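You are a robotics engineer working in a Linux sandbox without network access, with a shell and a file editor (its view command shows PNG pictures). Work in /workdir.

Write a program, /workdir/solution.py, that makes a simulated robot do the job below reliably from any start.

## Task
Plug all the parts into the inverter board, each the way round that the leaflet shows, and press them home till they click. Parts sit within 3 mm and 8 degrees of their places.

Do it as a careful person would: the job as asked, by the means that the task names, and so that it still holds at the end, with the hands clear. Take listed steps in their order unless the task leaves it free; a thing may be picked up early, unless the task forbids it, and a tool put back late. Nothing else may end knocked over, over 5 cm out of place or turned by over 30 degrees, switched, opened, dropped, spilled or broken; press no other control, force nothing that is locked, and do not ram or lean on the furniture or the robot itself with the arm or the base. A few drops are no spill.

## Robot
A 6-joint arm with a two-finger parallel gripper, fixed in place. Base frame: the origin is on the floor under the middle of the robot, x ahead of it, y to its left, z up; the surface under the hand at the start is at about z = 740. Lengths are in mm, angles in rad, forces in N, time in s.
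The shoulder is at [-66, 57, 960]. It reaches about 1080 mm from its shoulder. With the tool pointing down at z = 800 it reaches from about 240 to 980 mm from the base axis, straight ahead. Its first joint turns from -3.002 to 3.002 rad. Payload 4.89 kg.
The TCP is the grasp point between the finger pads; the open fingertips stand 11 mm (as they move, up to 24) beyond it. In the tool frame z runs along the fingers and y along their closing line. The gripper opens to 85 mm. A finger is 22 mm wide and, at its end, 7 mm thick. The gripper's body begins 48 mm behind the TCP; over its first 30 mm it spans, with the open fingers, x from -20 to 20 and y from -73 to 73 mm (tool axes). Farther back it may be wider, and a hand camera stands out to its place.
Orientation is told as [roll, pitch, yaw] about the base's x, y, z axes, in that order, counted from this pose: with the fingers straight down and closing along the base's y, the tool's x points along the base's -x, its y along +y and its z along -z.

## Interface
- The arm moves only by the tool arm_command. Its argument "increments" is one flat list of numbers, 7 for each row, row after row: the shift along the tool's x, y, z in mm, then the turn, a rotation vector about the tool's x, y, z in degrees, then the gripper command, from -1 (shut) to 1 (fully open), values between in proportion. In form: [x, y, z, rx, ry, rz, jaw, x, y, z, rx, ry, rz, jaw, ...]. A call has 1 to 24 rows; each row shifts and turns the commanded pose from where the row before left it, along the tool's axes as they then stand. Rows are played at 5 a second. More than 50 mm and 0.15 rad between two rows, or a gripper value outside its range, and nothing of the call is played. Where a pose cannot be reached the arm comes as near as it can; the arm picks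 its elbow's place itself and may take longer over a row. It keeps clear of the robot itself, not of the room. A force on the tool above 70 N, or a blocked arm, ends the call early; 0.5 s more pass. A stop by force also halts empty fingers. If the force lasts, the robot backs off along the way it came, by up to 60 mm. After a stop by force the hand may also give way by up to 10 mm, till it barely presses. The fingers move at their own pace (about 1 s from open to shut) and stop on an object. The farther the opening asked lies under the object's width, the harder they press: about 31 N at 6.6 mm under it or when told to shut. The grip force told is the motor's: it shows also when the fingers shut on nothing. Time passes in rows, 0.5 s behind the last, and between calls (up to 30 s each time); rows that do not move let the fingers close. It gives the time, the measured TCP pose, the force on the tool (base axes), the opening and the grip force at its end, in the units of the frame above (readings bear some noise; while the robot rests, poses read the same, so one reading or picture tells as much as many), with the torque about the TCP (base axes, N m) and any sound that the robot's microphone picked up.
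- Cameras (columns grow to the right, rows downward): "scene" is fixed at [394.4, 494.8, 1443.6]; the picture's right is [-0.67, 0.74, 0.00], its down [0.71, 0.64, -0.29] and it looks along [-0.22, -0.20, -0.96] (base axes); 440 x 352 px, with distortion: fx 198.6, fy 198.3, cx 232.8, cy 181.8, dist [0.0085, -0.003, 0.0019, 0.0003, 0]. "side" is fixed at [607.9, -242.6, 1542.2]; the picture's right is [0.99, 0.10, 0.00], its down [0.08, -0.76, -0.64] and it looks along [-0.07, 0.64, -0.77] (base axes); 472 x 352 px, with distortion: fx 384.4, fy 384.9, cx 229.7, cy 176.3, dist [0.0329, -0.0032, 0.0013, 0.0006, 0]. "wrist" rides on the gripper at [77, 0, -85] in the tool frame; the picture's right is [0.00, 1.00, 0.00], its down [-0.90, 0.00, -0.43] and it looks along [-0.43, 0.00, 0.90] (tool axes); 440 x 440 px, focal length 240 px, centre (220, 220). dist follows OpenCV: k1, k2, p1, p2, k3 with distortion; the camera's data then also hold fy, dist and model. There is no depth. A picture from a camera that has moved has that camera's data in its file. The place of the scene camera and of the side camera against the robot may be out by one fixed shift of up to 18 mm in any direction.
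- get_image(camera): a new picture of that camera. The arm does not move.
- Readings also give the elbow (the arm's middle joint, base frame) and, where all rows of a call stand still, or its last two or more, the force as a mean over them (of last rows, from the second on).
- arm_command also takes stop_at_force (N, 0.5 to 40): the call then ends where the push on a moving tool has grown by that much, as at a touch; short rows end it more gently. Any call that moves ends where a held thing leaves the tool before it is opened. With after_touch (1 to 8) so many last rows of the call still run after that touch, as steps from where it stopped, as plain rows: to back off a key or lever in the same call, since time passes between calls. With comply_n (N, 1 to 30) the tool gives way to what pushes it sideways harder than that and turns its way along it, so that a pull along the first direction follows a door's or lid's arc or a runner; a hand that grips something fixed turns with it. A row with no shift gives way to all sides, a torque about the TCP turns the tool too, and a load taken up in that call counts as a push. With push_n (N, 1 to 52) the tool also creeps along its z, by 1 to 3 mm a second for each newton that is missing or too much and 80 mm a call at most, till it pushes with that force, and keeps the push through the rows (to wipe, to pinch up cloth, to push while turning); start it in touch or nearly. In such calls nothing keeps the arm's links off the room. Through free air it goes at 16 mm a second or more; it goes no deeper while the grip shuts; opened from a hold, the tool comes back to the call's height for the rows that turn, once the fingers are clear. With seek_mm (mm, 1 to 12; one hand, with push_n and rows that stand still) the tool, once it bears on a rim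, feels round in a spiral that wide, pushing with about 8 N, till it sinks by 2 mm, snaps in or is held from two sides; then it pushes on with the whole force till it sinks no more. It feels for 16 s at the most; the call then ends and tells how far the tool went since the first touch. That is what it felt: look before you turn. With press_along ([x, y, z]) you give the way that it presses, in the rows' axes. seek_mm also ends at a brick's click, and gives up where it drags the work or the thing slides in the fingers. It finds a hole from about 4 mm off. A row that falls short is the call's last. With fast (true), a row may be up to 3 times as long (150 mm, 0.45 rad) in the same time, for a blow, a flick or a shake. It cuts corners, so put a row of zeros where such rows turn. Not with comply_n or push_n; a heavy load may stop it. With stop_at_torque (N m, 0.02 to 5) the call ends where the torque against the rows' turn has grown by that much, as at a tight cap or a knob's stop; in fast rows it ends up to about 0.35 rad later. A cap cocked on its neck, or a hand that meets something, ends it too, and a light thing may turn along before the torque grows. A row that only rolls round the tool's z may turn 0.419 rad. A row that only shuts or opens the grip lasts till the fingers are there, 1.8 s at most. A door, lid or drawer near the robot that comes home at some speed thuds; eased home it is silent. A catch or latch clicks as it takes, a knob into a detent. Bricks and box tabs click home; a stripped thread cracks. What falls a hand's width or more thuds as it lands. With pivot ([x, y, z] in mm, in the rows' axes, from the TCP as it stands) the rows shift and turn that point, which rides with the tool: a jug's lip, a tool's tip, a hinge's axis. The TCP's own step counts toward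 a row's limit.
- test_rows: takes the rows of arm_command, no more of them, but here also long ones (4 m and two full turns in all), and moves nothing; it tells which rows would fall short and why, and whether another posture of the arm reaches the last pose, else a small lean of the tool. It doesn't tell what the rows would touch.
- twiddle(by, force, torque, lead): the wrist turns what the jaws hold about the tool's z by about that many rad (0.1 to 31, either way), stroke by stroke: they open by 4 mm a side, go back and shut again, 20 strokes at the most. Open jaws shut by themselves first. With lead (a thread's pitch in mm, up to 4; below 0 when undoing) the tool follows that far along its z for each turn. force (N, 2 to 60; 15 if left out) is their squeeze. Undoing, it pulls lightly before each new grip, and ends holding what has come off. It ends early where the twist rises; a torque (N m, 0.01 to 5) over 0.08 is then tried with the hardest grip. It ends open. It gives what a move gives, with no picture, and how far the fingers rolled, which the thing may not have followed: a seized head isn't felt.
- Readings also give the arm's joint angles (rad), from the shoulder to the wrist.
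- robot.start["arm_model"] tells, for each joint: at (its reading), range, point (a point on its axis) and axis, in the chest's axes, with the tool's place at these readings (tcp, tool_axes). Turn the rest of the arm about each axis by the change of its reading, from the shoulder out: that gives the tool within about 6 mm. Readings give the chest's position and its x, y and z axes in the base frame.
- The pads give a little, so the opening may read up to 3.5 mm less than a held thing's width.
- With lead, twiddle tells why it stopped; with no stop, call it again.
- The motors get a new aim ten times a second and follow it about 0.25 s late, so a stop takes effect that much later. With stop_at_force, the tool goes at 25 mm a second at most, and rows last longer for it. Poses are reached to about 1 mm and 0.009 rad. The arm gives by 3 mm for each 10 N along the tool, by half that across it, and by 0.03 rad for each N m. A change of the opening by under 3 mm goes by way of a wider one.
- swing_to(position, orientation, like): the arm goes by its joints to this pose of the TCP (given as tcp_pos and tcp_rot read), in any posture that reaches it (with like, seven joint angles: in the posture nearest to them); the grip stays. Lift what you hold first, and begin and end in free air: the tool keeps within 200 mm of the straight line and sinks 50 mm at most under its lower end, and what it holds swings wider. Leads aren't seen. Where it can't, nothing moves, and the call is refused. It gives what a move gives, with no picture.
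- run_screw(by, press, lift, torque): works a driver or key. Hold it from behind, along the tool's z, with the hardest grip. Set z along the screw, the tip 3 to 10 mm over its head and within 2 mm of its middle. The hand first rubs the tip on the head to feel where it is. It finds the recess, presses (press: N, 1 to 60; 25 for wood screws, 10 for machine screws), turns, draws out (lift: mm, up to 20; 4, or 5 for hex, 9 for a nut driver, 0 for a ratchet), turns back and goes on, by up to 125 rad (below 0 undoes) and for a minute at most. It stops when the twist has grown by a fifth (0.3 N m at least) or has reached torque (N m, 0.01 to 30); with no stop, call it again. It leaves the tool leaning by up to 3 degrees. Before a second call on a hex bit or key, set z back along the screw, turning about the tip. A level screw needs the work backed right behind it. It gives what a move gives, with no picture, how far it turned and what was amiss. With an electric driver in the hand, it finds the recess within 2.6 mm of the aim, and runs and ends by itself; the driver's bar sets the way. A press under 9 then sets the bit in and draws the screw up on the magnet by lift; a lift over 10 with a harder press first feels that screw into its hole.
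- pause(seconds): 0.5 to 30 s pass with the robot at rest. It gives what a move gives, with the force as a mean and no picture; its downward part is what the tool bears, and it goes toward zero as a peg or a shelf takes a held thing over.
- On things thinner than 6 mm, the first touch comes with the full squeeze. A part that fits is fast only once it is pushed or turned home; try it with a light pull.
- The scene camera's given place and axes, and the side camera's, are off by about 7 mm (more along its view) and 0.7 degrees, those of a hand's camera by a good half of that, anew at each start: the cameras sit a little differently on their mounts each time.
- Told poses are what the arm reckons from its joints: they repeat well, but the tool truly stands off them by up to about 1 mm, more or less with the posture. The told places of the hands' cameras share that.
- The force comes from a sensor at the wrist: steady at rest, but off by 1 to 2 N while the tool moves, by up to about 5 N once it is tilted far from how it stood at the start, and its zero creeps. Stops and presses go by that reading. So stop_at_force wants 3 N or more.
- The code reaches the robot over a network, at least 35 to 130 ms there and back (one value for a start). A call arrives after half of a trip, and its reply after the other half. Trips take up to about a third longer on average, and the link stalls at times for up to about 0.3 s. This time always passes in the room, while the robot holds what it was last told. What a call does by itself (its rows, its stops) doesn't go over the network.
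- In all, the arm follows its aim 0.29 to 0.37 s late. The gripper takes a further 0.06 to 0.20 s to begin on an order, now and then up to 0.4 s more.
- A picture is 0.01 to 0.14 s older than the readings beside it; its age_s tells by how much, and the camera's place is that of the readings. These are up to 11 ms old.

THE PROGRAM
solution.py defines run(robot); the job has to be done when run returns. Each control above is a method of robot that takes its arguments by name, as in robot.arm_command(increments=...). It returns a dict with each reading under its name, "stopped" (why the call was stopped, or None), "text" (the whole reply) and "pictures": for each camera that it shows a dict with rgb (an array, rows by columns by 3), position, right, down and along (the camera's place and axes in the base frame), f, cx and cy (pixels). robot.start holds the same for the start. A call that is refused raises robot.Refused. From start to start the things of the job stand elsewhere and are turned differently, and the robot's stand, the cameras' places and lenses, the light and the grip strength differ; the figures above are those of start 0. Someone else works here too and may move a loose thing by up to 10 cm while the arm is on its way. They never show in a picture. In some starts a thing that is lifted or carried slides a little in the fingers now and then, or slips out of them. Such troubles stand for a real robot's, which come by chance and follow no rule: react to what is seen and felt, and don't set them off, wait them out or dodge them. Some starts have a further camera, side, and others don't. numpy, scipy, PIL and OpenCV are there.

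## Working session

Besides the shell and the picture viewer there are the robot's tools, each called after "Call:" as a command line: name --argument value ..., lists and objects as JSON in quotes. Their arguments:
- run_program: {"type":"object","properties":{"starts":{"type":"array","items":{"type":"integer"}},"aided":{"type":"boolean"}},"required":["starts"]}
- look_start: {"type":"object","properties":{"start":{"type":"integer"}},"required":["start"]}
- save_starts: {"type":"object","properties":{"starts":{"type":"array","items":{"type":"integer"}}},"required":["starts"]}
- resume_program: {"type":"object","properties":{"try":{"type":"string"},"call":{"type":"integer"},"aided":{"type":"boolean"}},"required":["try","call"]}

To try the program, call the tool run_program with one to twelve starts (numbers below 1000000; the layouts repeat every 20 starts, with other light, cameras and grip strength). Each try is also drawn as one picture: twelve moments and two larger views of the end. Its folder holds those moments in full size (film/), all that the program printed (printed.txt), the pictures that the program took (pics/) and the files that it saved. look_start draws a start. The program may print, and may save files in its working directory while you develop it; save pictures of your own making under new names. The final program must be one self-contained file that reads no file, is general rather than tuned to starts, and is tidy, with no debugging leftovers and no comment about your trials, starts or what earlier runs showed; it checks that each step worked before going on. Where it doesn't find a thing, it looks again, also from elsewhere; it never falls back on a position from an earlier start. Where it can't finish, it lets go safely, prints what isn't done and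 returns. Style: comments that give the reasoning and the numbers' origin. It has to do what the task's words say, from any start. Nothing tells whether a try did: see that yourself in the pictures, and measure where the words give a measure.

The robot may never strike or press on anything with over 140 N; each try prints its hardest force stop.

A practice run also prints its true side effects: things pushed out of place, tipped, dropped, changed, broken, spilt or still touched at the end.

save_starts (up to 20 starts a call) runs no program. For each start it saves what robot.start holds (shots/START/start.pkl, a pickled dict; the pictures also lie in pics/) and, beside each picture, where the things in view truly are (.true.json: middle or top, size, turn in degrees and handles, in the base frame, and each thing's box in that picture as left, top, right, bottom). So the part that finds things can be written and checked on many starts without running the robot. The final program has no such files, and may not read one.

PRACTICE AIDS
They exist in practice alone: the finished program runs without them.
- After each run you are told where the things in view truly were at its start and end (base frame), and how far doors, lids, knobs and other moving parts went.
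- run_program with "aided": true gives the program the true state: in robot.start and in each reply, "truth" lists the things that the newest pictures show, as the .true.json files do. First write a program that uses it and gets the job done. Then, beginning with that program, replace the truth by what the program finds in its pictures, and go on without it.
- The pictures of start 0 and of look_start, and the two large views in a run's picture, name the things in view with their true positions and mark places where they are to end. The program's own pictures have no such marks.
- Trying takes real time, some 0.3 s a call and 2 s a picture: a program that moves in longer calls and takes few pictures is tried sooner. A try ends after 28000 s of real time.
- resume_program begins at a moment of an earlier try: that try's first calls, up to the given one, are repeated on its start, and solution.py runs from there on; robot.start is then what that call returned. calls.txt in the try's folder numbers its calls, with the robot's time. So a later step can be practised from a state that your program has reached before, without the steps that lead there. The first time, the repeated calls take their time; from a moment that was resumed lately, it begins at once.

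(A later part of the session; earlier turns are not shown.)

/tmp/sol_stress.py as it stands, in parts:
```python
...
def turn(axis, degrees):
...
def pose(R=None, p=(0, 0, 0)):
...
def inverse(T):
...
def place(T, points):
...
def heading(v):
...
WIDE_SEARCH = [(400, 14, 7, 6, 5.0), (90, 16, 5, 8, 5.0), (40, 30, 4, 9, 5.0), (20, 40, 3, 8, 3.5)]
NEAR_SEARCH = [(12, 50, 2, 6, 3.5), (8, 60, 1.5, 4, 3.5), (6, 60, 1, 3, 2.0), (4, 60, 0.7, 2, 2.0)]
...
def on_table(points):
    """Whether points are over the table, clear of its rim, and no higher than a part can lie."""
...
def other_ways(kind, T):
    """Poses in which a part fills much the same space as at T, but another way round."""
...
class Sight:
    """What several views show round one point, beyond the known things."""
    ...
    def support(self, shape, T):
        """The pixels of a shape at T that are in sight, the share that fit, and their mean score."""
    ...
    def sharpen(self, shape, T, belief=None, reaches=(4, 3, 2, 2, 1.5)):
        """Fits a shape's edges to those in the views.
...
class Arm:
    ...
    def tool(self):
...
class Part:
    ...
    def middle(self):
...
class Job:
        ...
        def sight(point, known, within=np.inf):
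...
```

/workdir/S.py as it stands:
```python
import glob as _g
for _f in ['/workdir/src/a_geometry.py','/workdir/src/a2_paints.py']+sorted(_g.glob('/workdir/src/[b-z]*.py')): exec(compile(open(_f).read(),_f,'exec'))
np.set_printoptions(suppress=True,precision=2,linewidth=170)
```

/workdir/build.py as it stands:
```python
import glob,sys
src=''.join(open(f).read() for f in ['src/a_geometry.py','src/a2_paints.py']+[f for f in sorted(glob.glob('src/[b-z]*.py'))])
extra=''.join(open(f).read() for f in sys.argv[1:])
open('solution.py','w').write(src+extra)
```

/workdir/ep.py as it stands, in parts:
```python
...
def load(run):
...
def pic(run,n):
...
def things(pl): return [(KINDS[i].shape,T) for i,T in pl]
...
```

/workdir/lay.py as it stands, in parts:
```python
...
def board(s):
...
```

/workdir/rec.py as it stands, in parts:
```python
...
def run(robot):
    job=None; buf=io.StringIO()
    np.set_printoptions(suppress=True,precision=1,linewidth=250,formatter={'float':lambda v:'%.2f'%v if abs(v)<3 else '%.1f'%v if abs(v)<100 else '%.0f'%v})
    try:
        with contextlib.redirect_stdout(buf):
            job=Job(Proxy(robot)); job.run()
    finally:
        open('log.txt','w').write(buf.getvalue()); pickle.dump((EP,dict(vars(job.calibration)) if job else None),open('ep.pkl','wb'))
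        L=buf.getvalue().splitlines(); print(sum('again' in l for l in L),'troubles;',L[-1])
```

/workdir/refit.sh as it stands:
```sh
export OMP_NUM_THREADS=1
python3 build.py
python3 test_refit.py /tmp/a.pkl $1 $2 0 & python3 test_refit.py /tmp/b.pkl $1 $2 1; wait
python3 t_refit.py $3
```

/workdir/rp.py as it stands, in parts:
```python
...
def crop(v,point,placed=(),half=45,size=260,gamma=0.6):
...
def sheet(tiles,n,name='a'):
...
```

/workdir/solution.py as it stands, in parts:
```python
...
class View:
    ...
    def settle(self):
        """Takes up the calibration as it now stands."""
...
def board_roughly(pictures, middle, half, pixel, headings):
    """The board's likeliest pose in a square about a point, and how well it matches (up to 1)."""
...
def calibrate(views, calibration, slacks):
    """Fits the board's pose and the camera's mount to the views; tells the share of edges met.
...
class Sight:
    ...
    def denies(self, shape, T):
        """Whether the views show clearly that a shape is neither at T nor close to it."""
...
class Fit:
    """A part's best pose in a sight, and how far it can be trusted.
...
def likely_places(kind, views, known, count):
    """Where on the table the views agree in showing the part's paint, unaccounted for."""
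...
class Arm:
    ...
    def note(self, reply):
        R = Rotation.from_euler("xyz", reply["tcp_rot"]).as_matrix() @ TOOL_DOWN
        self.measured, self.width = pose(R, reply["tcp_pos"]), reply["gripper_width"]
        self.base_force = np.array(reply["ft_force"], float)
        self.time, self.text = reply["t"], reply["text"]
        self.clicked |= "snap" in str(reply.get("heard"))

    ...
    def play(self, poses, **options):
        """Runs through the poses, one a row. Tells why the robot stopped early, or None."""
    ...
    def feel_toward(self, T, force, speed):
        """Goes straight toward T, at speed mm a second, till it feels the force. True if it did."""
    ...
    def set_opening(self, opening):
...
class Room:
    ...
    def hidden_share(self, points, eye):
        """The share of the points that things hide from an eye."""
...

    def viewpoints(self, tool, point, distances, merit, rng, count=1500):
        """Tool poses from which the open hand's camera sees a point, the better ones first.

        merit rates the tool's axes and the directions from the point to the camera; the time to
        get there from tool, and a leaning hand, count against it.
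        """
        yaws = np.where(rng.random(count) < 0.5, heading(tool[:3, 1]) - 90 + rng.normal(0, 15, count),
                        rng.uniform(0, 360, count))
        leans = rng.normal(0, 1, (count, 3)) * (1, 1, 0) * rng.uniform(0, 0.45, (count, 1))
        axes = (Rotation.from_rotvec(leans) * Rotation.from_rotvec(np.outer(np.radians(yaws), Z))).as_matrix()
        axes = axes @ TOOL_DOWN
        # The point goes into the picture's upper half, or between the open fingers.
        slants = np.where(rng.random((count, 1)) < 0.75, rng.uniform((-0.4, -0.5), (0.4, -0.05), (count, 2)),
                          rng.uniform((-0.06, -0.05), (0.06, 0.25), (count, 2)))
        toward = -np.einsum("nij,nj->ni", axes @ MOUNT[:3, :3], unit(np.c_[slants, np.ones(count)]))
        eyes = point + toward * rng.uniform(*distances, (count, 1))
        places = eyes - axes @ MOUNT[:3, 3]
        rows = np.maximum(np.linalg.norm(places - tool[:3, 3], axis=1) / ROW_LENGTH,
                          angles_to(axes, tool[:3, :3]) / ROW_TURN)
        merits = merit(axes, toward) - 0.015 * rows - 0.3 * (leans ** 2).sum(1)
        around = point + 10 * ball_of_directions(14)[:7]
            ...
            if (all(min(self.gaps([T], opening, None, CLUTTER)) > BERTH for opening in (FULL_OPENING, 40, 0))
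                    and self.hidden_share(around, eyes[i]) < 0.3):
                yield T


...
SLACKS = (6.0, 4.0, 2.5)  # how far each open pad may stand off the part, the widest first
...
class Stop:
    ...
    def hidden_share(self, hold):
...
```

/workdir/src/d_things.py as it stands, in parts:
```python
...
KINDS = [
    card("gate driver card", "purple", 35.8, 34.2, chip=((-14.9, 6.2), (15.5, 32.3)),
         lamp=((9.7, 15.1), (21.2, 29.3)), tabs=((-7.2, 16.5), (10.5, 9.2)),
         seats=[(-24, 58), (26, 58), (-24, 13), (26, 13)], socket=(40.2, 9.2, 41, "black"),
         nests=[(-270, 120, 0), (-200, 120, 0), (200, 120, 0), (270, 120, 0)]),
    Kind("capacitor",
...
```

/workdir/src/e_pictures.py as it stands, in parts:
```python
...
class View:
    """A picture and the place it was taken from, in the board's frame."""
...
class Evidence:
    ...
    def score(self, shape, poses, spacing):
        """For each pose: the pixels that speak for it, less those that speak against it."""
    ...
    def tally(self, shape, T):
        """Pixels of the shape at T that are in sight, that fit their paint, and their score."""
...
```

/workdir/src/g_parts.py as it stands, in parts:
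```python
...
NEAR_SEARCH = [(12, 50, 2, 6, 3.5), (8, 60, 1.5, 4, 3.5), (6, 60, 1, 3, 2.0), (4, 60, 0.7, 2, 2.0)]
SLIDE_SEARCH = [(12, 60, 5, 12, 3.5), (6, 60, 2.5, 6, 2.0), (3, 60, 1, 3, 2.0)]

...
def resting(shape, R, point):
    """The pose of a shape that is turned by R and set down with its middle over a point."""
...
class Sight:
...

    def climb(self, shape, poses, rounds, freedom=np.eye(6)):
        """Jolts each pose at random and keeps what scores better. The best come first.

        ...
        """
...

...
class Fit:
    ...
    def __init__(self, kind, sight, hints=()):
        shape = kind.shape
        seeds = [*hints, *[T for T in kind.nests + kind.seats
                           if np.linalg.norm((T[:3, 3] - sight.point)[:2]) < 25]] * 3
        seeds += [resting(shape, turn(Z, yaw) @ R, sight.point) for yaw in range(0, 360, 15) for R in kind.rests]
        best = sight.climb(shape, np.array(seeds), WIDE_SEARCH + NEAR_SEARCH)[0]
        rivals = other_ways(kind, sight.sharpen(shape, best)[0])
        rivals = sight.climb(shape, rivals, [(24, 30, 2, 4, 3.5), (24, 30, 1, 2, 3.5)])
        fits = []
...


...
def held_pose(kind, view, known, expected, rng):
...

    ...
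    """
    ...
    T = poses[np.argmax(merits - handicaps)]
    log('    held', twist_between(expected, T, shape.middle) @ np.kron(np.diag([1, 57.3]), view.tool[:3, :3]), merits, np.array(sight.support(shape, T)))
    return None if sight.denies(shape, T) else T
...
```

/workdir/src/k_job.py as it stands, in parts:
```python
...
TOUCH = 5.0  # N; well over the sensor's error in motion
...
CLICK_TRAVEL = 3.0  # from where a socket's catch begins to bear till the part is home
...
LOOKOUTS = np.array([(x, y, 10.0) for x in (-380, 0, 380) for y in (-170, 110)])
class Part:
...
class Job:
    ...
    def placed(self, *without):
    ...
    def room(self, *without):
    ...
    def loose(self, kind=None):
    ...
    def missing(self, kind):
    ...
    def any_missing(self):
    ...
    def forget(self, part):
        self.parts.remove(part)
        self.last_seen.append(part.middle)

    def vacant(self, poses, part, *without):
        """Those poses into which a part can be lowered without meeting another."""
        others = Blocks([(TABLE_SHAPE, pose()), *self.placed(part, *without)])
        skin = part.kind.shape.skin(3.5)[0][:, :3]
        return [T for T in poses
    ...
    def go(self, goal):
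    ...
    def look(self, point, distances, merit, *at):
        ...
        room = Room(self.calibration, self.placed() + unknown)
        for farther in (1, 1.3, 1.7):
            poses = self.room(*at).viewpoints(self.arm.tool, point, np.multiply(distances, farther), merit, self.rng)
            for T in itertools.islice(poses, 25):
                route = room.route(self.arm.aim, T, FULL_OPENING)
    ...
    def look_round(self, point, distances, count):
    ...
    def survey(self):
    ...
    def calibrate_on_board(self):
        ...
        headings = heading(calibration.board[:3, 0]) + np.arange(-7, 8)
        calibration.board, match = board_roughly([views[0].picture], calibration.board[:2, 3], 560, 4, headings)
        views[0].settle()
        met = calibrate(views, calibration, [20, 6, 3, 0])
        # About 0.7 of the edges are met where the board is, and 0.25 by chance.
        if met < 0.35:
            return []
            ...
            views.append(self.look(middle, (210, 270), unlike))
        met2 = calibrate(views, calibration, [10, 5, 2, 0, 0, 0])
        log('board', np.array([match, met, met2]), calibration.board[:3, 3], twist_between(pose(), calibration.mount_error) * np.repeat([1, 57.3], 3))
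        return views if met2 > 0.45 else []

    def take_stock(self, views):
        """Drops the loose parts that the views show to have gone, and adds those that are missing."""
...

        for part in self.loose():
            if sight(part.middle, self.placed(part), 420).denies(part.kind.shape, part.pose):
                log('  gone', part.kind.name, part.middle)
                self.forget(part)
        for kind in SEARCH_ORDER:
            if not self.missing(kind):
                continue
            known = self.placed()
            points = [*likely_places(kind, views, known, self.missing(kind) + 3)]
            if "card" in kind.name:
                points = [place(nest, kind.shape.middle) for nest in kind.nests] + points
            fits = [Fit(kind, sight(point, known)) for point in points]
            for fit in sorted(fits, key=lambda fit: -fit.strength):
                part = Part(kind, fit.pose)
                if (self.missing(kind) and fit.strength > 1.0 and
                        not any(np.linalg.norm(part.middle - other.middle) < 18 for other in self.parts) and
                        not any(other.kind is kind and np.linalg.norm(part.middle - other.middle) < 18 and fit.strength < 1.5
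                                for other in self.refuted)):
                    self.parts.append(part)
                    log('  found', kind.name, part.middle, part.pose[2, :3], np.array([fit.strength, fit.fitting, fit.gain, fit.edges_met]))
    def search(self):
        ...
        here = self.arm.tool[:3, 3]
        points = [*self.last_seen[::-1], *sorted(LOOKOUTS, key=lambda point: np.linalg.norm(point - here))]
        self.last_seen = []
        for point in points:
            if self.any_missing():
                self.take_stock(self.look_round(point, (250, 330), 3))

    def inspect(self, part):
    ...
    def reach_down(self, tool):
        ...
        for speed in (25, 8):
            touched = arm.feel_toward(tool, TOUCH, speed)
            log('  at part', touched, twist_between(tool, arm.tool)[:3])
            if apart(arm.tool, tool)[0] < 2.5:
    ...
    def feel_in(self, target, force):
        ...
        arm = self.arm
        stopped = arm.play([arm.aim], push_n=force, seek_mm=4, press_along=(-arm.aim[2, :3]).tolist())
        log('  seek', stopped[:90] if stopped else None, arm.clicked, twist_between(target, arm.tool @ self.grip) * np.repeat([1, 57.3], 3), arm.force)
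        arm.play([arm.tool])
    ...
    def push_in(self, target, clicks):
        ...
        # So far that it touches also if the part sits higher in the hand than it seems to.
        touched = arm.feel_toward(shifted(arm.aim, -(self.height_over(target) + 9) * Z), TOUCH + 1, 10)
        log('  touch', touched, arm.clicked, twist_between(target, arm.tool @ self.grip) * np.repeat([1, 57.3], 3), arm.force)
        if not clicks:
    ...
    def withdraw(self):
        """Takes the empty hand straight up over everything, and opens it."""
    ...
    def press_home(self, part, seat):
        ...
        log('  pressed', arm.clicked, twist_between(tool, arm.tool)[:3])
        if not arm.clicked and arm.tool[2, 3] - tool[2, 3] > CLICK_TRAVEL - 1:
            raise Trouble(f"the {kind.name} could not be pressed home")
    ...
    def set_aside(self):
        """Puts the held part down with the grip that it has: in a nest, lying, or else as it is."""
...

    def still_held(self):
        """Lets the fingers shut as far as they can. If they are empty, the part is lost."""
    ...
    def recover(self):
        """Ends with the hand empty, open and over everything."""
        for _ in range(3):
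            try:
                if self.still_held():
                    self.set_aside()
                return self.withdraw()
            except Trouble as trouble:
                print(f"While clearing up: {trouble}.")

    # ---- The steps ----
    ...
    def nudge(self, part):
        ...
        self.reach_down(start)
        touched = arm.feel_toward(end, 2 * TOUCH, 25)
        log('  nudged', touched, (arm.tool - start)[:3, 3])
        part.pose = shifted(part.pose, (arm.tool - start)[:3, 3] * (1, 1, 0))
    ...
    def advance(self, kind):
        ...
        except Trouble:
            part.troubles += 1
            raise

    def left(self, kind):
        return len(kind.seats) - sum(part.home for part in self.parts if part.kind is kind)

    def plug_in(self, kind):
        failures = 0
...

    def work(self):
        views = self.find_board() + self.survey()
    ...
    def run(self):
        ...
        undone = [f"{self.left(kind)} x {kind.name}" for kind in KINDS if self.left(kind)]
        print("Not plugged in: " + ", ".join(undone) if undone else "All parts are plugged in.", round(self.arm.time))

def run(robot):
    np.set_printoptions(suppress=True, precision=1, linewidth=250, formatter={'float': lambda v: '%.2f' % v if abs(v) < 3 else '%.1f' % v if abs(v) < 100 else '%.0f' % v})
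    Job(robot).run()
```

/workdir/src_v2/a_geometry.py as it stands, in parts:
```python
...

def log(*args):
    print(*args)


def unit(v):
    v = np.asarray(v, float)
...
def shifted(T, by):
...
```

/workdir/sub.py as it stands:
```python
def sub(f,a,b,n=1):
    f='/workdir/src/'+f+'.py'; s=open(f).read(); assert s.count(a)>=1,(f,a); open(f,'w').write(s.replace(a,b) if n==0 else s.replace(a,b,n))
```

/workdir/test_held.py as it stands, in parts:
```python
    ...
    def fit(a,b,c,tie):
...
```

```bash
cd /workdir && cat > e6.py <<'EOF'
from sub import sub
sub('g_parts','''        best = sight.climb(shape, np.array(seeds), WIDE_SEARCH + NEAR_SEARCH)[0]
        rivals = other_ways(kind, sight.sharpen(shape, best)[0])
''','''        # Colour alone may draw a free pose into the part's shadow. So one search keeps the seeds'
        # heights and tilts, and the edges have a say in the choice.
        found = [sight.climb(shape, np.array(seeds), WIDE_SEARCH + NEAR_SEARCH, freedom)[0]
                 for freedom in (np.eye(6), np.diag([1, 1, 0, 0, 0, 1]))]
        best = sight.best_of(shape, [sight.sharpen(shape, T) for T in [*found, *hints]])
        rivals = other_ways(kind, best)
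''')
sub('g_parts','''    def climb(self,''','''    def best_of(self, shape, fits, handicaps=0):
        """The pose that does best in edges and colours together, of several sharpened fits."""
        poses, edges_met = np.array([fit[0] for fit in fits]), np.array([fit[2] for fit in fits])
        seen = max(self.support(shape, poses[0])[0], 600)
        return poses[np.argmax(edges_met + self.score(shape, poses) / seen - handicaps)]

    def climb(self,''')
EOF
python3 e6.py; bash refit.sh relay 1 25
```

```text
396 time 0.51
survey   old n 53 err>3: 23 >6: 17 >12: 6 edges<.45: 12 mean 0.67 weak 0 lead<80 24 | false 112 strong 65
survey   new n 53 err>3: 16 >6: 15 >12: 6 edges<.45: 6 mean 0.73 weak 0 lead<80 19 | false 112 strong 24
close 1  old n 46 err>3: 21 >6: 10 >12: 1 edges<.45: 5 mean 0.70 weak 1 lead<80 19 | false 12 strong 10
close 1  new n 46 err>3: 1 >6: 1 >12: 0 edges<.45: 0 mean 0.85 weak 0 lead<80 8 | false 12 strong 0
close 2+ old n 165 err>3: 44 >6: 24 >12: 12 edges<.45: 36 mean 0.67 weak 8 lead<80 45 | false 8 strong 6
close 2+ new n 165 err>3: 8 >6: 2 >12: 1 edges<.45: 3 mean 0.79 weak 3 lead<80 18 | false 8 strong 0
013_start13 332 relay 3 err 4.0>3.9 str 1.91 fit 0.96 gain 0.57 edges 0.38 lead 18
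015_start0 719 relay 2 err 1.1>1.3 str 0.00 fit 0.94 gain 0.09 edges 0.58 lead 1035
015_start2 470 relay 2 err 24.2>29.6 str 0.00 fit 0.82 gain 0.38 edges 0.24 lead 24
015_start2 473 relay 3 err 7.9>7.3 str 0.00 fit 0.86 gain 0.43 edges 0.22 lead 37
015_start2 508 relay 3 err 5.5>5.5 str 2.09 fit 0.88 gain 0.55 edges 0.66 lead 55
015_start2 510 relay 4 err 1.1>5.8 str 2.04 fit 0.86 gain 0.53 edges 0.65 lead 128
015_start2 514 relay 6 err 1.2>5.8 str 1.96 fit 0.85 gain 0.50 edges 0.61 lead 1
015_start7 1754 relay 3 err 3.8>4.6 str 1.85 fit 0.86 gain 0.53 edges 0.46 lead 145
```

```bash
cd /workdir && cat > shownew.py <<'EOF'
from ep import *
R=sum([pickle.load(open(f,'rb')) for f in ('/tmp/a.pkl','/tmp/b.pkl')],[])
tiles=[]
for a in sys.argv[1:]:
    run,n=a.split(':'); n=int(n); x=[x for x in R if x[:2]==(run,n)][-1]
    EP,cal=load(run); e=[e for e in EP if e[0]=='fit' and e[1]==n and KINDS[e[2]].name==x[2]][-1]
    k=KINDS[e[2]]; T=x[8]['pose']; print(a,place(T,k.shape.middle),T[2,:3])
    t=[crop(View(pic(run,m),o,cal),place(T,k.shape.middle),[(k.shape,T)],50,220) for m,o in e[3][0][:6]]
    tiles+=t+[t[0]*0]*(6-len(t))
sheet(tiles,6)
EOF
OMP_NUM_THREADS=1 python3 shownew.py 015_start2:473 015_start2:514 013_start13:332 015_start7:1754
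```

```text
015_start2:473 [ 79.11 213.09  11.12] [-0.03 -0.14  0.99]
015_start2:514 [ 51.97 -17.63  43.99] [ 0.01 -1.    0.01]
013_start13:332 [-97.46 216.06  13.79] [0.05 0.05 1.  ]
015_start7:1754 [ 85.41 -64.96  46.51] [ 0.97 -0.07  0.23]
```

View /workdir/v/a.png

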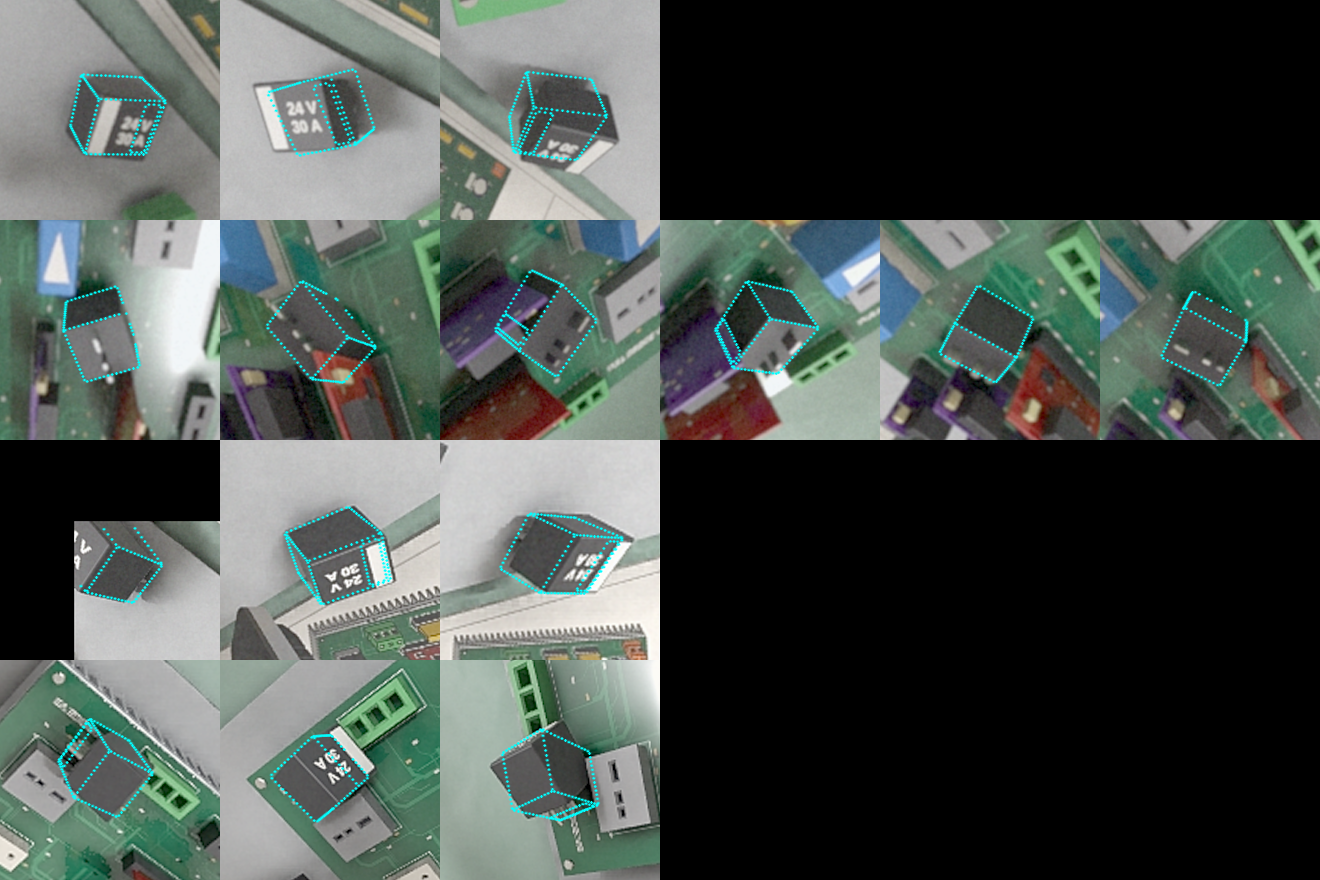

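```bash
cd /workdir && cat > e7.py <<'EOF'
from sub import sub
s=open('src/g_parts.py').read()
a=s.index("        seeds = [*hints, *[T for T in kind.nests"); b=s.index("        rivals = other_ways(kind, best)")
s=s[:a]+'''        holders = [T for T in kind.nests + kind.seats if np.linalg.norm((T[:3, 3] - sight.point)[:2]) < 25]
        rests = np.array([[resting(shape, turn(Z, yaw) @ R, sight.point) for yaw in range(0, 360, 15)]
                          for R in kind.rests])
        seeds = np.array([*hints, *holders] * 3 + [*rests.reshape(-1, 4, 4)])
        free = sight.climb(shape, seeds, WIDE_SEARCH + NEAR_SEARCH)[0]
        # Colour alone may draw a free pose into the part's shadow. So the edges choose between
        # that and the best that only slide and turn on the ground.
        slid = np.array([sight.climb(shape, poses, LEVEL_SEARCH, np.diag([1, 1, 0, 0, 0, 1]))[0] for poses in rests])
        slid = slid[np.argsort(-sight.score(shape, slid))[:6]]
        best = sight.best_of(shape, [sight.sharpen(shape, T) for T in [free, *slid, *hints]])
'''+s[b:]
s=s.replace("SLIDE_SEARCH =","LEVEL_SEARCH = [(24, 16, 9, 6, 5.0), (12, 16, 5, 6, 5.0), (6, 24, 3, 5, 3.5), (3, 30, 1.5, 3, 3.5)]\nSLIDE_SEARCH =")
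open('src/g_parts.py','w').write(s)
sub('g_parts','''    poses, edges_met = np.array([fit[0] for fit in fits]), np.array([fit[2] for fit in fits])
    merits = edges_met + sight.score(shape, poses) / max(sight.support(shape, expected)[0], 600)
    T = poses[np.argmax(merits - handicaps)]
''','''    T = sight.best_of(shape, fits, handicaps)
''')
sub('g_parts',"view.tool[:3, :3]), merits, np.array(sight","view.tool[:3, :3]), np.array(sight")
EOF
python3 e7.py; bash refit.sh relay 1 25
```

```text
396 time 0.50
survey   old n 53 err>3: 23 >6: 17 >12: 6 edges<.45: 12 mean 0.67 weak 0 lead<80 24 | false 112 strong 65
survey   new n 53 err>3: 15 >6: 15 >12: 5 edges<.45: 6 mean 0.73 weak 0 lead<80 20 | false 112 strong 25
close 1  old n 46 err>3: 21 >6: 10 >12: 1 edges<.45: 5 mean 0.70 weak 1 lead<80 19 | false 12 strong 10
close 1  new n 46 err>3: 2 >6: 1 >12: 0 edges<.45: 0 mean 0.84 weak 0 lead<80 8 | false 12 strong 0
close 2+ old n 165 err>3: 44 >6: 24 >12: 12 edges<.45: 36 mean 0.67 weak 8 lead<80 45 | false 8 strong 6
close 2+ new n 165 err>3: 6 >6: 1 >12: 0 edges<.45: 5 mean 0.79 weak 1 lead<80 16 | false 8 strong 0
013_start13 332 relay 3 err 4.0>4.1 str 1.90 fit 0.93 gain 0.54 edges 0.43 lead 0
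015_start0 719 relay 2 err 1.1>1.1 str 0.00 fit 0.93 gain 0.07 edges 0.72 lead 1449
015_start2 473 relay 3 err 7.9>10.0 str 1.59 fit 0.89 gain 0.43 edges 0.27 lead 166
015_start2 514 relay 6 err 1.2>5.8 str 1.96 fit 0.85 gain 0.50 edges 0.61 lead 1
015_start2 518 relay 8 err 1.1>5.2 str 1.92 fit 0.85 gain 0.47 edges 0.61 lead 6
015_start7 1754 relay 3 err 3.8>4.1 str 1.92 fit 0.90 gain 0.57 edges 0.44 lead 19
015_start7 1758 relay 5 err 1.5>3.2 str 1.81 fit 0.90 gain 0.50 edges 0.42 lead 34
015_start9 363 relay 3 err 9.4>1.9 str 1.92 fit 0.98 gain 0.55 edges 0.39 lead 1357
```

```bash
cd /workdir && cat > t.py <<'EOF'
from ep import *
import S
S.log=lambda *a:None
run,n='015_start2',473
EP,cal=load(run); e=[e for e in EP if e[0]=='fit' and e[1]==n][-1]; kind=KINDS[e[2]]; vs,known,point=e[3]
tr=[x for x in EP if x[0]=='pic' and x[1]==n][0][2]; t=[t for t in tr if 'relay' in t['name']][0]; print(t, place(inverse(cal.board),t['centre']),point)
print([np.round(R[2],2) for R in kind.rests])
sight=Sight([View(pic(run,m),o,cal) for m,o in vs],things(known),point,np.random.default_rng(0)); shape=kind.shape
rests = np.array([[resting(shape, turn(Z, yaw) @ R, sight.point) for yaw in range(0, 360, 15)] for R in kind.rests])
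for poses in rests:
    T=sight.climb(shape, poses, LEVEL_SEARCH, np.diag([1, 1, 0, 0, 0, 1]))[0]; F=sight.sharpen(shape,T)
    print(place(T,shape.middle),T[2,:3],sight.score(shape,np.array([T,F[0]])),F[1:],place(F[0],shape.middle))
EOF
OMP_NUM_THREADS=1 python3 t.py
```

```text
{'name': 'black relay', 'centre': [783.0, 463.0, 765.0], 'size': [29.0, 26.0, 34.0], 'yaw': -16.0, 'tilt': 0, 'foot_top_z': [748.0, 783.0]} [ 75.98 209.85  18.22] [144.65 189.15  14.94]
[array([0., 0., 1.]), array([ 0.,  0., -1.]), array([0., 1., 0.]), array([1., 0., 0.]), array([ 0., -1.,  0.]), array([-1., -0.,  0.])]
[144.03 188.35  14.65] [0. 0. 1.] [7030.28 7185.27] (np.float64(0.13937468464900538), np.float64(0.6740422495991581)) [144.15 188.53  14.87]
[145.21 188.12  14.65] [ 0.  0. -1.] [4464.74 4463.76] (np.float64(0.2180612624021146), np.float64(0.28162082579738607)) [145.17 187.98  14.42]
[140.35 188.72   8.35] [0. 1. 0.] [3743.34 3763.58] (np.float64(0.31016530635312856), np.float64(0.21521279033405405)) [140.56 188.6    8.62]
[144.73 188.19  15.25] [1. 0. 0.] [5000.77 4931.17] (np.float64(0.1623243542121459), np.float64(0.335314738759219)) [144.86 188.11  15.09]
[140.98 188.77   8.35] [ 0. -1.  0.] [2463.25 2517.48] (np.float64(0.26342311367984067), np.float64(0.20436857114571225)) [141.   188.93   8.73]
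[145.   190.46  15.25] [-1. -0.  0.] [4740.28 4782.94] (np.float64(0.20497235169446457), np.float64(0.26100899869171784)) [144.99 190.49  14.62]
```

```bash
cd /workdir && sed -i "s/e\[1\]==n\]\[-1\]; kind/e[1]==n and KINDS[e[2]].name=='relay'][-1]; kind/" t.py && cat >> t.py <<'EOF'
T=pose(turn(Z,-16-heading(cal.board[:3,0])),(76,209.85,8.6)); F=sight.sharpen(shape,T); print('true',sight.score(shape,np.array([T,F[0]])),F[1:],place(F[0],shape.middle))
for ev in sight.evidence: print(ev.tally(shape,F[0]))
EOF
OMP_NUM_THREADS=1 python3 t.py
```

```text
{'name': 'black relay', 'centre': [783.0, 463.0, 765.0], 'size': [29.0, 26.0, 34.0], 'yaw': -16.0, 'tilt': 0, 'foot_top_z': [748.0, 783.0]} [ 75.98 209.85  18.22] [ 88.14 230.81  16.08]
[array([0., 0., 1.]), array([ 0.,  0., -1.]), array([0., 1., 0.]), array([1., 0., 0.]), array([ 0., -1.,  0.]), array([-1., -0.,  0.]), array([0.  , 0.57, 0.82]), array([ 0.  , -0.57,  0.82])]
[ 90.99 226.71  17.  ] [0. 0. 1.] [3690.15 3664.26] (np.float64(0.3071346106548596), np.float64(0.2057088314139836)) [ 90.74 226.51  17.27]
[ 80.37 214.43  17.  ] [ 0.  0. -1.] [4188.91 4246.8 ] (np.float64(0.2929320498593155), np.float64(0.20241241877854946)) [ 80.88 214.44  17.33]
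[ 92.23 227.29  12.9 ] [0. 1. 0.] [4055.   4076.29] (np.float64(0.3247470565385496), np.float64(0.2272986022022883)) [ 91.89 227.54  13.08]
[ 92.81 225.09  14.4 ] [1. 0. 0.] [4244.54 4264.84] (np.float64(0.28584710419029047), np.float64(0.22608405396193318)) [ 92.8  225.01  14.37]
[ 87.29 229.08  12.9 ] [ 0. -1.  0.] [4162.57 4176.  ] (np.float64(0.31434271401867736), np.float64(0.241974918246205)) [ 87.38 229.09  12.83]
[ 88.29 219.43  14.4 ] [-1. -0.  0.] [4338.5  4419.19] (np.float64(0.2733830044919741), np.float64(0.2529999261578479)) [ 88.27 219.35  14.54]
[ 81.6  214.73  14.25] [0.   0.57 0.82] [4420.47 4476.83] (np.float64(0.2549775525354654), np.float64(0.24777703404451723)) [ 81.49 214.97  14.02]
[ 87.39 222.73  14.25] [ 0.   -0.57  0.82] [4127.08 4184.34] (np.float64(0.2913030718086789), np.float64(0.18569310929262717)) [ 87.28 222.7   14.1 ]
true [4892.58 5139.38] (np.float64(0.1699309546311563), np.float64(0.6872025744704017)) [ 76.2  210.44  17.6 ]
[2992.29 2912.8  1908.13]
[3742.43 3462.99  628.48]
[4280.07 4133.93 2602.76]
```

```bash
cd /workdir && cat > e8.py <<'EOF'
from sub import sub
sub('g_parts','LEVEL_SEARCH = [(24, 16, 9, 6, 5.0), (12, 16, 5, 6, 5.0), (6, 24, 3, 5, 3.5), (3, 30, 1.5, 3, 3.5)]','LEVEL_SEARCH = [(24, 30, 15, 6, 5.0), (24, 20, 8, 8, 5.0), (10, 24, 4, 6, 5.0), (4, 40, 2, 4, 3.5)]')
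sub('g_parts','''        self.strength = ((self.fitting + self.gain + self.edges_met) * (self.gain > 0.1) *
                         (self.edges_met > 0.25) * on_table(place(self.pose, shape.middle)))
''','''        # Before a dark ground a dark part explains nothing new; then its marks have to be plain.
        plausible = (self.gain > 0.1 or self.lead > 500) and self.edges_met > 0.25
        self.strength = (self.fitting + self.gain + self.edges_met) * plausible * on_table(place(self.pose, shape.middle))
''')
EOF
python3 e8.py; bash refit.sh relay 1 25; time bash refit.sh all 0.25 25
```

```text
396 time 0.54
survey   old n 53 err>3: 23 >6: 17 >12: 6 edges<.45: 12 mean 0.67 weak 0 lead<80 24 | false 112 strong 65
survey   new n 53 err>3: 14 >6: 13 >12: 4 edges<.45: 4 mean 0.75 weak 0 lead<80 17 | false 112 strong 25
close 1  old n 46 err>3: 21 >6: 10 >12: 1 edges<.45: 5 mean 0.70 weak 1 lead<80 19 | false 12 strong 10
close 1  new n 46 err>3: 2 >6: 1 >12: 0 edges<.45: 0 mean 0.84 weak 0 lead<80 8 | false 12 strong 1
close 2+ old n 165 err>3: 44 >6: 24 >12: 12 edges<.45: 36 mean 0.67 weak 8 lead<80 45 | false 8 strong 6
close 2+ new n 165 err>3: 5 >6: 1 >12: 1 edges<.45: 2 mean 0.79 weak 1 lead<80 17 | false 8 strong 1
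015_start2 470 relay 2 err 24.2>26.6 str 0.00 fit 0.78 gain 0.36 edges 0.25 lead 57
015_start2 508 relay 3 err 5.5>5.5 str 2.11 fit 0.88 gain 0.55 edges 0.68 lead 15
015_start2 514 relay 6 err 1.2>5.8 str 1.96 fit 0.85 gain 0.50 edges 0.61 lead 1
015_start7 1754 relay 3 err 3.8>4.6 str 1.85 fit 0.86 gain 0.53 edges 0.46 lead 20
015_start7 1758 relay 5 err 1.5>3.2 str 1.81 fit 0.90 gain 0.50 edges 0.42 lead 100
1410 time 0.54
survey   old n 390 err>3: 115 >6: 80 >12: 29 edges<.45: 44 mean 0.66 weak 23 lead<80 152 | false 119 strong 25
survey   new n 390 err>3: 81 >6: 56 >12: 23 edges<.45: 17 mean 0.70 weak 29 lead<80 131 | false 119 strong 21
close 1  old n 222 err>3: 58 >6: 29 >12: 11 edges<.45: 11 mean 0.75 weak 5 lead<80 71 | false 7 strong 5
close 1  new n 222 err>3: 49 >6: 15 >12: 8 edges<.45: 2 mean 0.80 weak 8 lead<80 60 | false 7 strong 0
close 2+ old n 659 err>3: 34 >6: 26 >12: 12 edges<.45: 18 mean 0.76 weak 15 lead<80 88 | false 13 strong 11
close 2+ new n 659 err>3: 20 >6: 17 >12: 6 edges<.45: 7 mean 0.77 weak 13 lead<80 78 | false 13 strong 4
013_start5 332 fuse 3 err 18.3>13.0 str 0.00 fit 0.69 gain 0.21 edges 0.16 lead 38
014_start11 219 current sensor 2 err 6.0>6.0 str 2.35 fit 0.88 gain 0.68 edges 0.79 lead 13
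015_start14 728 fuse 3 err 11.2>11.4 str 1.38 fit 0.50 gain 0.34 edges 0.54 lead 113
015_start14 754 fuse 3 err 12.5>12.4 str 0.89 fit 0.29 gain 0.13 edges 0.46 lead 62
015_start14 1041 fuse 2 err 26.1>1.2 str 0.98 fit 0.34 gain 0.10 edges 0.53 lead 29
015_start14 1045 fuse 4 err 22.5>27.6 str 0.94 fit 0.43 gain 0.26 edges 0.35 lead 16
015_start14 1238 fuse 4 err 9.5>10.2 str 0.94 fit 0.34 gain 0.18 edges 0.42 lead 70
015_start14 1431 orange terminal block 3 err 2.0>8.3 str 1.95 fit 0.89 gain 0.30 edges 0.76 lead 13
015_start14 1442 control card 3 err 7.3>14.2 str 1.65 fit 0.78 gain 0.23 edges 0.64 lead 114
015_start14 1615 fuse 2 err 8.2>11.3 str 1.10 fit 0.39 gain 0.20 edges 0.51 lead 62
015_start14 1617 fuse 3 err 14.4>8.3 str 0.00 fit 0.26 gain 0.09 edges 0.53 lead 39
015_start14 1926 fuse 2 err 1.1>0.9 str 0.00 fit 1.00 gain 0.06 edges 0.77 lead 456
015_start14 2143 fuse 4 err 9.6>9.8 str 0.82 fit 0.28 gain 0.12 edges 0.42 lead 27
015_start14 2163 fuse 2 err 25.0>10.4 str 0.00 fit 0.21 gain 0.02 edges 0.60 lead 39
015_start14 2279 fuse 2 err 8.5>14.0 str 0.00 fit 0.30 gain 0.05 edges 0.44 lead 18
015_start14 2747 fuse 2 err 12.6>8.7 str 0.00 fit 0.29 gain 0.08 edges 0.54 lead 31
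015_start14 3142 fuse 3 err 10.8>10.8 str 0.86 fit 0.30 gain 0.13 edges 0.42 lead 11
015_start2 514 relay 6 err 1.2>5.8 str 1.96 fit 0.85 gain 0.50 edges 0.61 lead 1
013_start2 56 gate driver card 3 err 4.9>5.4 str 2.14 fit 0.87 gain 0.58 edges 0.69 lead 359
015_start12 351 capacitor 3 err 4.3>3.8 str 2.69 fit 0.96 gain 0.78 edges 0.95 lead 0
015_start12 589 gate driver card 2 err 1.6>2.3 str 0.00 fit 0.47 gain 0.07 edges 0.72 lead 469
015_start17 710 control card 2 err 1.2>14.7 str 1.38 fit 0.59 gain 0.41 edges 0.37 lead 35
015_start17 752 control card 2 err 10.6>10.2 str 1.86 fit 0.71 gain 0.53 edges 0.62 lead 0
real	6m44.026s
user	12m45.467s
sys	0m9.056s
```

```bash
cd /workdir && python3 - <<'EOF'
import pickle,numpy as np
R=sum([pickle.load(open(f,'rb')) for f in ('/tmp/a.pkl','/tmp/b.pkl')],[])
for x in R:
    n=x[8]
    if x[9] and n['strength']<1 and x[7]['strength']>=1 and x[0]!='015_start14':
        print(*x[:5],'err %.1f>%.1f'%x[5:7],'str %.2f>%.2f'%(x[7]['strength'],n['strength']),'fit %.2f gain %.2f edges %.2f lead %.0f seen %.0f'%tuple(n[k] for k in('fitting','gain','edges_met','lead','seen')))
EOF
```

```text
013_start1 27 gate driver card 4 False err 1.1>3.2 str 1.18>0.00 fit 0.66 gain 0.08 edges 0.38 lead 185 seen 1402
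013_start15 598 fuse 1 True err 7.2>1.8 str 1.01>0.00 fit 0.29 gain 0.10 edges 0.80 lead 136 seen 1227
015_start17 731 control card 1 True err 5.4>12.9 str 1.30>0.00 fit 0.28 gain 0.08 edges 0.71 lead 0 seen 2452
```

```bash
cd /workdir && cat > e9.py <<'EOF'
from sub import sub
sub('g_parts','''then its marks have to be plain.
        plausible = (self.gain > 0.1 or self.lead > 500) and self.edges_met > 0.25
''','''then edges and marks must be plain.
        plausible = self.edges_met > 0.25 if self.gain > 0.1 else self.edges_met > 0.55 and self.lead > 100
''')
# looking
sub('i_room','''    def viewpoints(self, tool, point, distances, merit, rng, count=1500):
        """Tool poses from which the open hand's camera sees a point, the better ones first.
''','''    def viewpoints(self, tool, point, distances, merit, rng, hidden, count=1500):
        """Tool poses from which the camera sees a point, but for a hidden share; the better ones first.
''')
sub('i_room','self.hidden_share(around, eyes[i]) < 0.3','self.hidden_share(around, eyes[i]) <= hidden')
sub('k_job','''        for farther in (1, 1.3, 1.7):
            poses = self.room(*at).viewpoints(self.arm.tool, point, np.multiply(distances, farther), merit, self.rng)
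''','''        for farther, hidden in ((1, 0.3), (1.3, 0.3), (1, 0.6), (1.7, 0.3), (1.3, 1), (2, 1)):
            poses = self.room(*at).viewpoints(self.arm.tool, point, np.multiply(distances, farther), merit,
                                              self.rng, hidden)
''')
sub('k_job','''        points = [*self.last_seen[::-1], *sorted(LOOKOUTS, key=lambda point: np.linalg.norm(point - here))]
        self.last_seen = []
        for point in points:
            if self.any_missing():
                self.take_stock(self.look_round(point, (250, 330), 3))
''','''        lookouts = sorted(LOOKOUTS, key=lambda point: -np.linalg.norm(point - here))
        while self.any_missing() and lookouts:
            self.take_stock(self.look_round((self.last_seen or lookouts).pop(), (250, 330), 3))
        self.last_seen = []
''')
sub('k_job','''            points = [*likely_places(kind, views, known, self.missing(kind) + 3)]
            if "card" in kind.name:
                points = [place(nest, kind.shape.middle) for nest in kind.nests] + points
            fits = [Fit(kind, sight(point, known)) for point in points]
            for fit in sorted(fits, key=lambda fit: -fit.strength):
                part = Part(kind, fit.pose)
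                if (self.missing(kind) and fit.strength > 1.0 and
                        not any(np.linalg.norm(part.middle - other.middle) < 18 for other in self.parts) and
                        not any(other.kind is kind and np.linalg.norm(part.middle - other.middle) < 18 and fit.strength < 1.5
                                for other in self.refuted)):
''','''            # Against the dark nests and the board a part's colour hardly stands out.
            points = [place(T, kind.shape.middle) for T in kind.nests + kind.seats]
            points += likely_places(kind, views, known, self.missing(kind) + 3)
            fits = [Fit(kind, sight(point, known)) for point in points if not near(point, self.parts)]
            for fit in sorted(fits, key=lambda fit: -fit.strength):
                part = Part(kind, fit.pose)
                doubtful = near(part.middle, [other for other in self.refuted if other.kind is kind])
                if self.missing(kind) and fit.strength > 1 + 0.5 * doubtful and not near(part.middle, self.parts):
''')
sub('k_job','''        for part in self.loose():
            if sight(part''','''        def near(point, parts):
            return any(np.linalg.norm(point - part.middle) < 18 for part in parts)

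        for part in self.loose():
            if sight(part''')
sub('k_job','''        self.last_seen.append(part.middle)
''','''        self.last_seen.append(part.middle)

    def refute(self, part):
        self.forget(part)
        self.refuted.append(part)
''')
sub('k_job','''                self.forget(part)
                self.refuted.append(part)
                raise''','''                self.refute(part)
                raise''')
sub('k_job','''            part.troubles += 1
            raise
''','''            part.troubles += 1
            if part.troubles >= 6 and part in self.parts and part is not self.held:
                self.refute(part)  # it may not be what it seemed
            raise
''')
sub('k_job','tool[2, 3] > CLICK_TRAVEL - 1:','tool[2, 3] > CLICK_TRAVEL:')
sub('k_job','''        for _ in range(3):
            try:
                if self.still_held():
                    self.set_aside()
                return self.withdraw()
            except Trouble as trouble:
                print(f"While clearing up: {trouble}.")
''','''        for put_down in (self.set_aside, self.set_aside, self.set_aside, self.set_down_here):
            try:
                if self.still_held():
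                    put_down()
                return self.withdraw()
            except Trouble as trouble:
                print(f"While clearing up: {trouble}.")
''')
sub('k_job','''    def still_held(self):''','''    def set_down_here(self):
        """The last resort: lowers the held part onto whatever is under it, and lets go."""
        arm, part = self.arm, self.held
        try:
            arm.feel_toward(shifted(arm.aim, -(place(arm.tool, self.load())[:, 2].min() + 20) * Z), TOUCH, 25)
        finally:
            self.held, part.pose = None, arm.tool @ self.grip
            self.forget(part)
            arm.set_opening(arm.width + 2 * SLACKS[1])

    def still_held(self):''')
# one way of trying a step
s=open('src/k_job.py').read()
a=s.index("    def plug_in(self, kind):"); b=s.index("    def work(self):")
s=s[:a]+'''    def attempt(self, kind, step, *args):
        """Runs a step. Where it fails, it clears up, so that another try can follow."""
        try:
            step(*args)
            return True
        except Trouble as trouble:
            print(f"{kind.name}: {trouble}; looking again.")
            self.recover()
            return False

    def plug_in(self, kind):
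        failures = 0
        for _ in range(10 + 4 * len(kind.seats)):
            if not self.left(kind):
                return
            log(kind.name, round(self.arm.time))
            if failures and failures % 3 == 0:
                # Things may no longer be where they are thought to be.
                self.attempt(kind, lambda: self.take_stock(self.survey()))
            failures = 0 if self.attempt(kind, self.advance, kind) else failures + 1

    def all_home(self):
        """Looks over the board. A part that has gone is to be found again; one that leans is pressed."""
        views, leaning = self.look_round(np.array([0, 0, 50.0]), (220, 260), 3), []
        for part in [part for part in self.parts if part.home]:
            sight = Sight(views, self.placed(part), part.middle, self.rng)
            shape, top = part.kind.shape, part.kind.height * Z
            seen = sight.sharpen(shape, sight.climb(shape, np.array([part.pose] * 12), NEAR_SEARCH)[0])[0]
            log('  final', part.kind.name, np.array(sight.support(shape, part.pose)), place(seen, top) - place(part.pose, top))
            if sight.denies(shape, part.pose):
                self.forget(part)
            # From here the top of a part that is home seldom shows more than 2 mm out of place.
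            elif np.linalg.norm(place(seen, top) - place(part.pose, top)) > 2.4 and not part.pressed:
                leaning.append(part)
        for part in leaning:
            part.home, part.troubles = False, 1
            self.attempt(part.kind, self.press_home, part, part.pose)
        return not leaning and not any(map(self.left, KINDS))

'''+s[b:]
open('src/k_job.py','w').write(s)
# dev logging without variables of its own
sub('k_job','''            touched = arm.feel_toward(tool, TOUCH, speed)
            log('  at part', touched,''','''            arm.feel_toward(tool, TOUCH, speed)
            log('  at part', arm.stopped,''')
sub('k_job','''        stopped = arm.play([arm.aim], push_n''','''        arm.play([arm.aim], push_n''')
sub('k_job',"log('  seek', stopped[:90] if stopped else None,","log('  seek', arm.why[:90],")
sub('k_job','''        touched = arm.feel_toward(shifted(arm.aim, -(self.height_over''','''        arm.feel_toward(shifted(arm.aim, -(self.height_over''')
sub('k_job',"log('  touch', touched,","log('  touch', arm.stopped,")
sub('k_job','''        touched = arm.feel_toward(end,''','''        arm.feel_toward(end,''')
sub('k_job',"log('  nudged', touched,","log('  nudged', arm.stopped,")
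sub('h_arm','''        self.time, self.text = reply["t"], reply["text"]
''','''        self.time, self.why, self.stopped = reply["t"], str(reply.get("stopped")), bool(reply.get("stopped"))  # dev
''')
sub('k_job','''        met2 = calibrate(views, calibration, [10, 5, 2, 0, 0, 0])
        log('board', np.array([match, met, met2]),''','''        met = calibrate(views, calibration, [10, 5, 2, 0, 0, 0])
        log('board', met,''')
sub('k_job','met2 > 0.45','met > 0.45')
sub('k_job','''        calibration.board, match = board_roughly([views[0].picture], calibration.board[:2, 3], 560, 4, headings)
        views[0].settle()
        met = calibrate(views, calibration, [20, 6, 3, 0])
        # About 0.7 of the edges are met where the board is, and 0.25 by chance.
        if met < 0.35:''','''        calibration.board, _ = board_roughly([views[0].picture], calibration.board[:2, 3], 560, 4, headings)
        views[0].settle()
        # About 0.7 of the edges are met where the board is, and 0.25 by chance.
        if calibrate(views, calibration, [20, 6, 3, 0]) < 0.35:''')
sub('k_job',''' else "All parts are plugged in.", round(self.arm.time))''',''' else "All parts are plugged in.")''')
s=open('src/k_job.py').read()
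a=s.index("    np.set_printoptions"); b=s.index("    Job(robot).run()")
open('src/k_job.py','w').write(s[:a]+s[b:])
sub('a_geometry','''def log(*args):
    print(*args)


''','')
EOF
python3 e9.py && cat > build.py <<'EOF'
import glob,sys,os
src=''.join(open(f).read() for f in ['src/a_geometry.py','src/a2_paints.py']+[f for f in sorted(glob.glob('src/[b-z]*.py'))])
dev=src+'\n\ndef log(*args):\n    print(*args)\n'
open('devbuild.py','w').write(dev)
if sys.argv[1:]: src=dev+''.join(open(f).read() for f in sys.argv[1:])
else: src=''.join(l for l in src.splitlines(True) if not l.strip().startswith('log(') and not l.rstrip().endswith('# dev'))
open('solution.py','w').write(src)
EOF
cat S.py; grep -n "solution" *.py | grep -v "^solution.py\|^build.py" | head; python3 build.py && python3 -c "import solution" && python3 -m pyflakes solution.py 2>&1 | head
```

```text
import glob as _g
for _f in ['/workdir/src/a_geometry.py','/workdir/src/a2_paints.py']+sorted(_g.glob('/workdir/src/[b-z]*.py')): exec(compile(open(_f).read(),_f,'exec'))
np.set_printoptions(suppress=True,precision=2,linewidth=170)
python3.13: No module named pyflakes
```

```bash
cd /workdir && echo '
def log(*a): print(*a)' >> S.py && sed -i "s/print(sum('again' in l for l in L),'troubles;',L\[-1\])/print(sum('looking again' in l for l in L),'troubles;',L[-1])/" rec.py && cat sim.py && cat > test_stock2.py <<'EOF'
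from ep import *
import S,os,time
S.log=lambda *a:None
NM={'round capacitor':'capacitor','black relay':'relay','yellow fuse':'fuse'}
for run in [r for r in sorted(os.listdir('runs')) if r[:3] in sys.argv[1].split(',')][int(sys.argv[2])::2]:
    EP,cal=load(run); n=[e for e in EP if e[0]=='fit'][0][1]
    ns=[e[1] for e in EP if e[0]=='pic' and e[1]<=n]; truth={}
    for e in EP:
        if e[0]=='pic' and e[1]<=n:
            for t in e[2] or []: truth[(t['name'],round(t['centre'][0]/8),round(t['centre'][1]/8))]=t
    job=Job.__new__(Job); job.parts=[]; job.held=None; job.refuted=[]; job.last_seen=[]; job.rng=np.random.default_rng(0); job.calibration=cal
    t0=time.time(); job.take_stock([View(pic(run,m),85,cal) for m in ns]); bad=[]
    for p in job.parts:
        m=place(cal.board,p.middle); d=min([np.linalg.norm(t['centre']-m) for t in truth.values() if NM.get(t['name'],t['name'])==p.kind.name],default=999)
        if d>9: bad.append((p.kind.name,round(d),p.middle.round().tolist()))
    print(run,len(job.parts),[k.name for k in KINDS if job.missing(k)],bad,round(time.time()-t0),flush=True)
EOF
export OMP_NUM_THREADS=1; (python3 test_stock2.py 013,014,015 0 & python3 test_stock2.py 013,014,015 1; wait) 2>&1 | sort
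```

```text
import sys,time,os; sys.path.insert(0,'/workdir'); os.makedirs('/tmp/w',exist_ok=True); os.chdir('/tmp/w')
import fake,S,numpy as np
kw=dict(a.split('=') for a in sys.argv[1:] if '=' in a); kw={k:eval(v) for k,v in kw.items()}
for n in [int(a) for a in sys.argv[1:] if '=' not in a]:
    r=fake.Robot(n,**kw); t=time.time(); S.run(r)
    print('RESULT',n,kw,'seated',sum(p.seated for p in r.parts),'/',len(r.parts),'sim %.0f real %.0f calls %d pics %d'%(r.t,time.time()-t,r.calls,r.pics),[e[0] for e in r.events],flush=True)
Still running in the background as job /tmp/bash_jobs.1000/828cb970aed2 (pid 7616).
```

```bash
tail -n +8 /tmp/bash_jobs.1000/828cb970aed2/stdout | cut -c1-220; cat /tmp/bash_jobs.1000/828cb970aed2/stderr
```

```text
013_start10 14 ['relay'] [] 44
013_start11 15 [] [] 39
013_start12 15 [] [] 39
013_start13 15 [] [] 40
013_start15 15 [] [] 40
013_start17 15 [] [] 39
013_start2 15 [] [('fuse', 14, [-378.0, -147.0, -3.0])] 39
013_start3 15 [] [] 40
013_start4 15 [] [] 38
013_start5 15 [] [] 38
013_start7 15 [] [('relay', 9, [125.0, -157.0, 6.0])] 37
014_start11 15 [] [('capacitor', 23, [-433.0, -78.0, 26.0])] 40
014_start14 15 [] [] 40
014_start15 15 [] [] 41
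014_start16 15 [] [] 39
014_start18 15 [] [] 45
014_start19 15 [] [] 43
014_start3 15 [] [] 44
014_start6 15 [] [] 40
014_start8 15 [] [] 46
014_start9 15 [] [] 45
015_start0 15 [] [('relay', 10, [211.0, -61.0, 17.0])] 43
015_start12 15 [] [] 43
015_start14 15 [] [] 43
015_start17 15 [] [] 44
015_start2 15 [] [('relay', 472, [-111.0, -221.0, -27.0])] 43
015_start4 15 [] [] 41
015_start7 15 [] [('relay', 10, [125.0, -157.0, 6.0])] 40
015_start9 15 [] [] 43
```

```bash
cd /workdir && python3 - <<'EOF'
from sub import sub
sub('g_parts','(-70, 150)','(-50, 150)')
EOF
export OMP_NUM_THREADS=1; (python3 sim.py 7 0 slip=0.15 > /tmp/s1.txt 2>&1 & python3 sim.py 4 12 mover=0.1 slide=0.2 > /tmp/s2.txt 2>&1; wait); grep -h "RESULT\|looking again\|Error\|clearing" /tmp/s1.txt /tmp/s2.txt | cut -c1-200
```

```text
KeyError: 'print'
KeyError: 'print'
```

```bash
cd /workdir && tail -5 /tmp/s1.txt; grep -n "'metal'\|\"metal\"" fake.py | cut -c1-250
```

```text
    rgb=render([(BOARD,pose()),(Shape(MAT_SHAPE.prisms[:1]),pose()),(TABLE_SHAPE,pose()),BENCH[-1],(fing,s.T)]+[(p.kind.shape,p.T) for p in s.parts],s.T@MOUNT@s.err); C=s.B@s.T@MOUNT; s.images=s.images[-11:]+[rgb]
  File "/workdir/fake.py", line 31, in render
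    zb[win][m]=w[m]; img[win][m]=np.array(COL[paint])*(0.72+0.32*(p.normals[ni]@light))
                                          ~~~^^^^^^^
KeyError: 'print'
```

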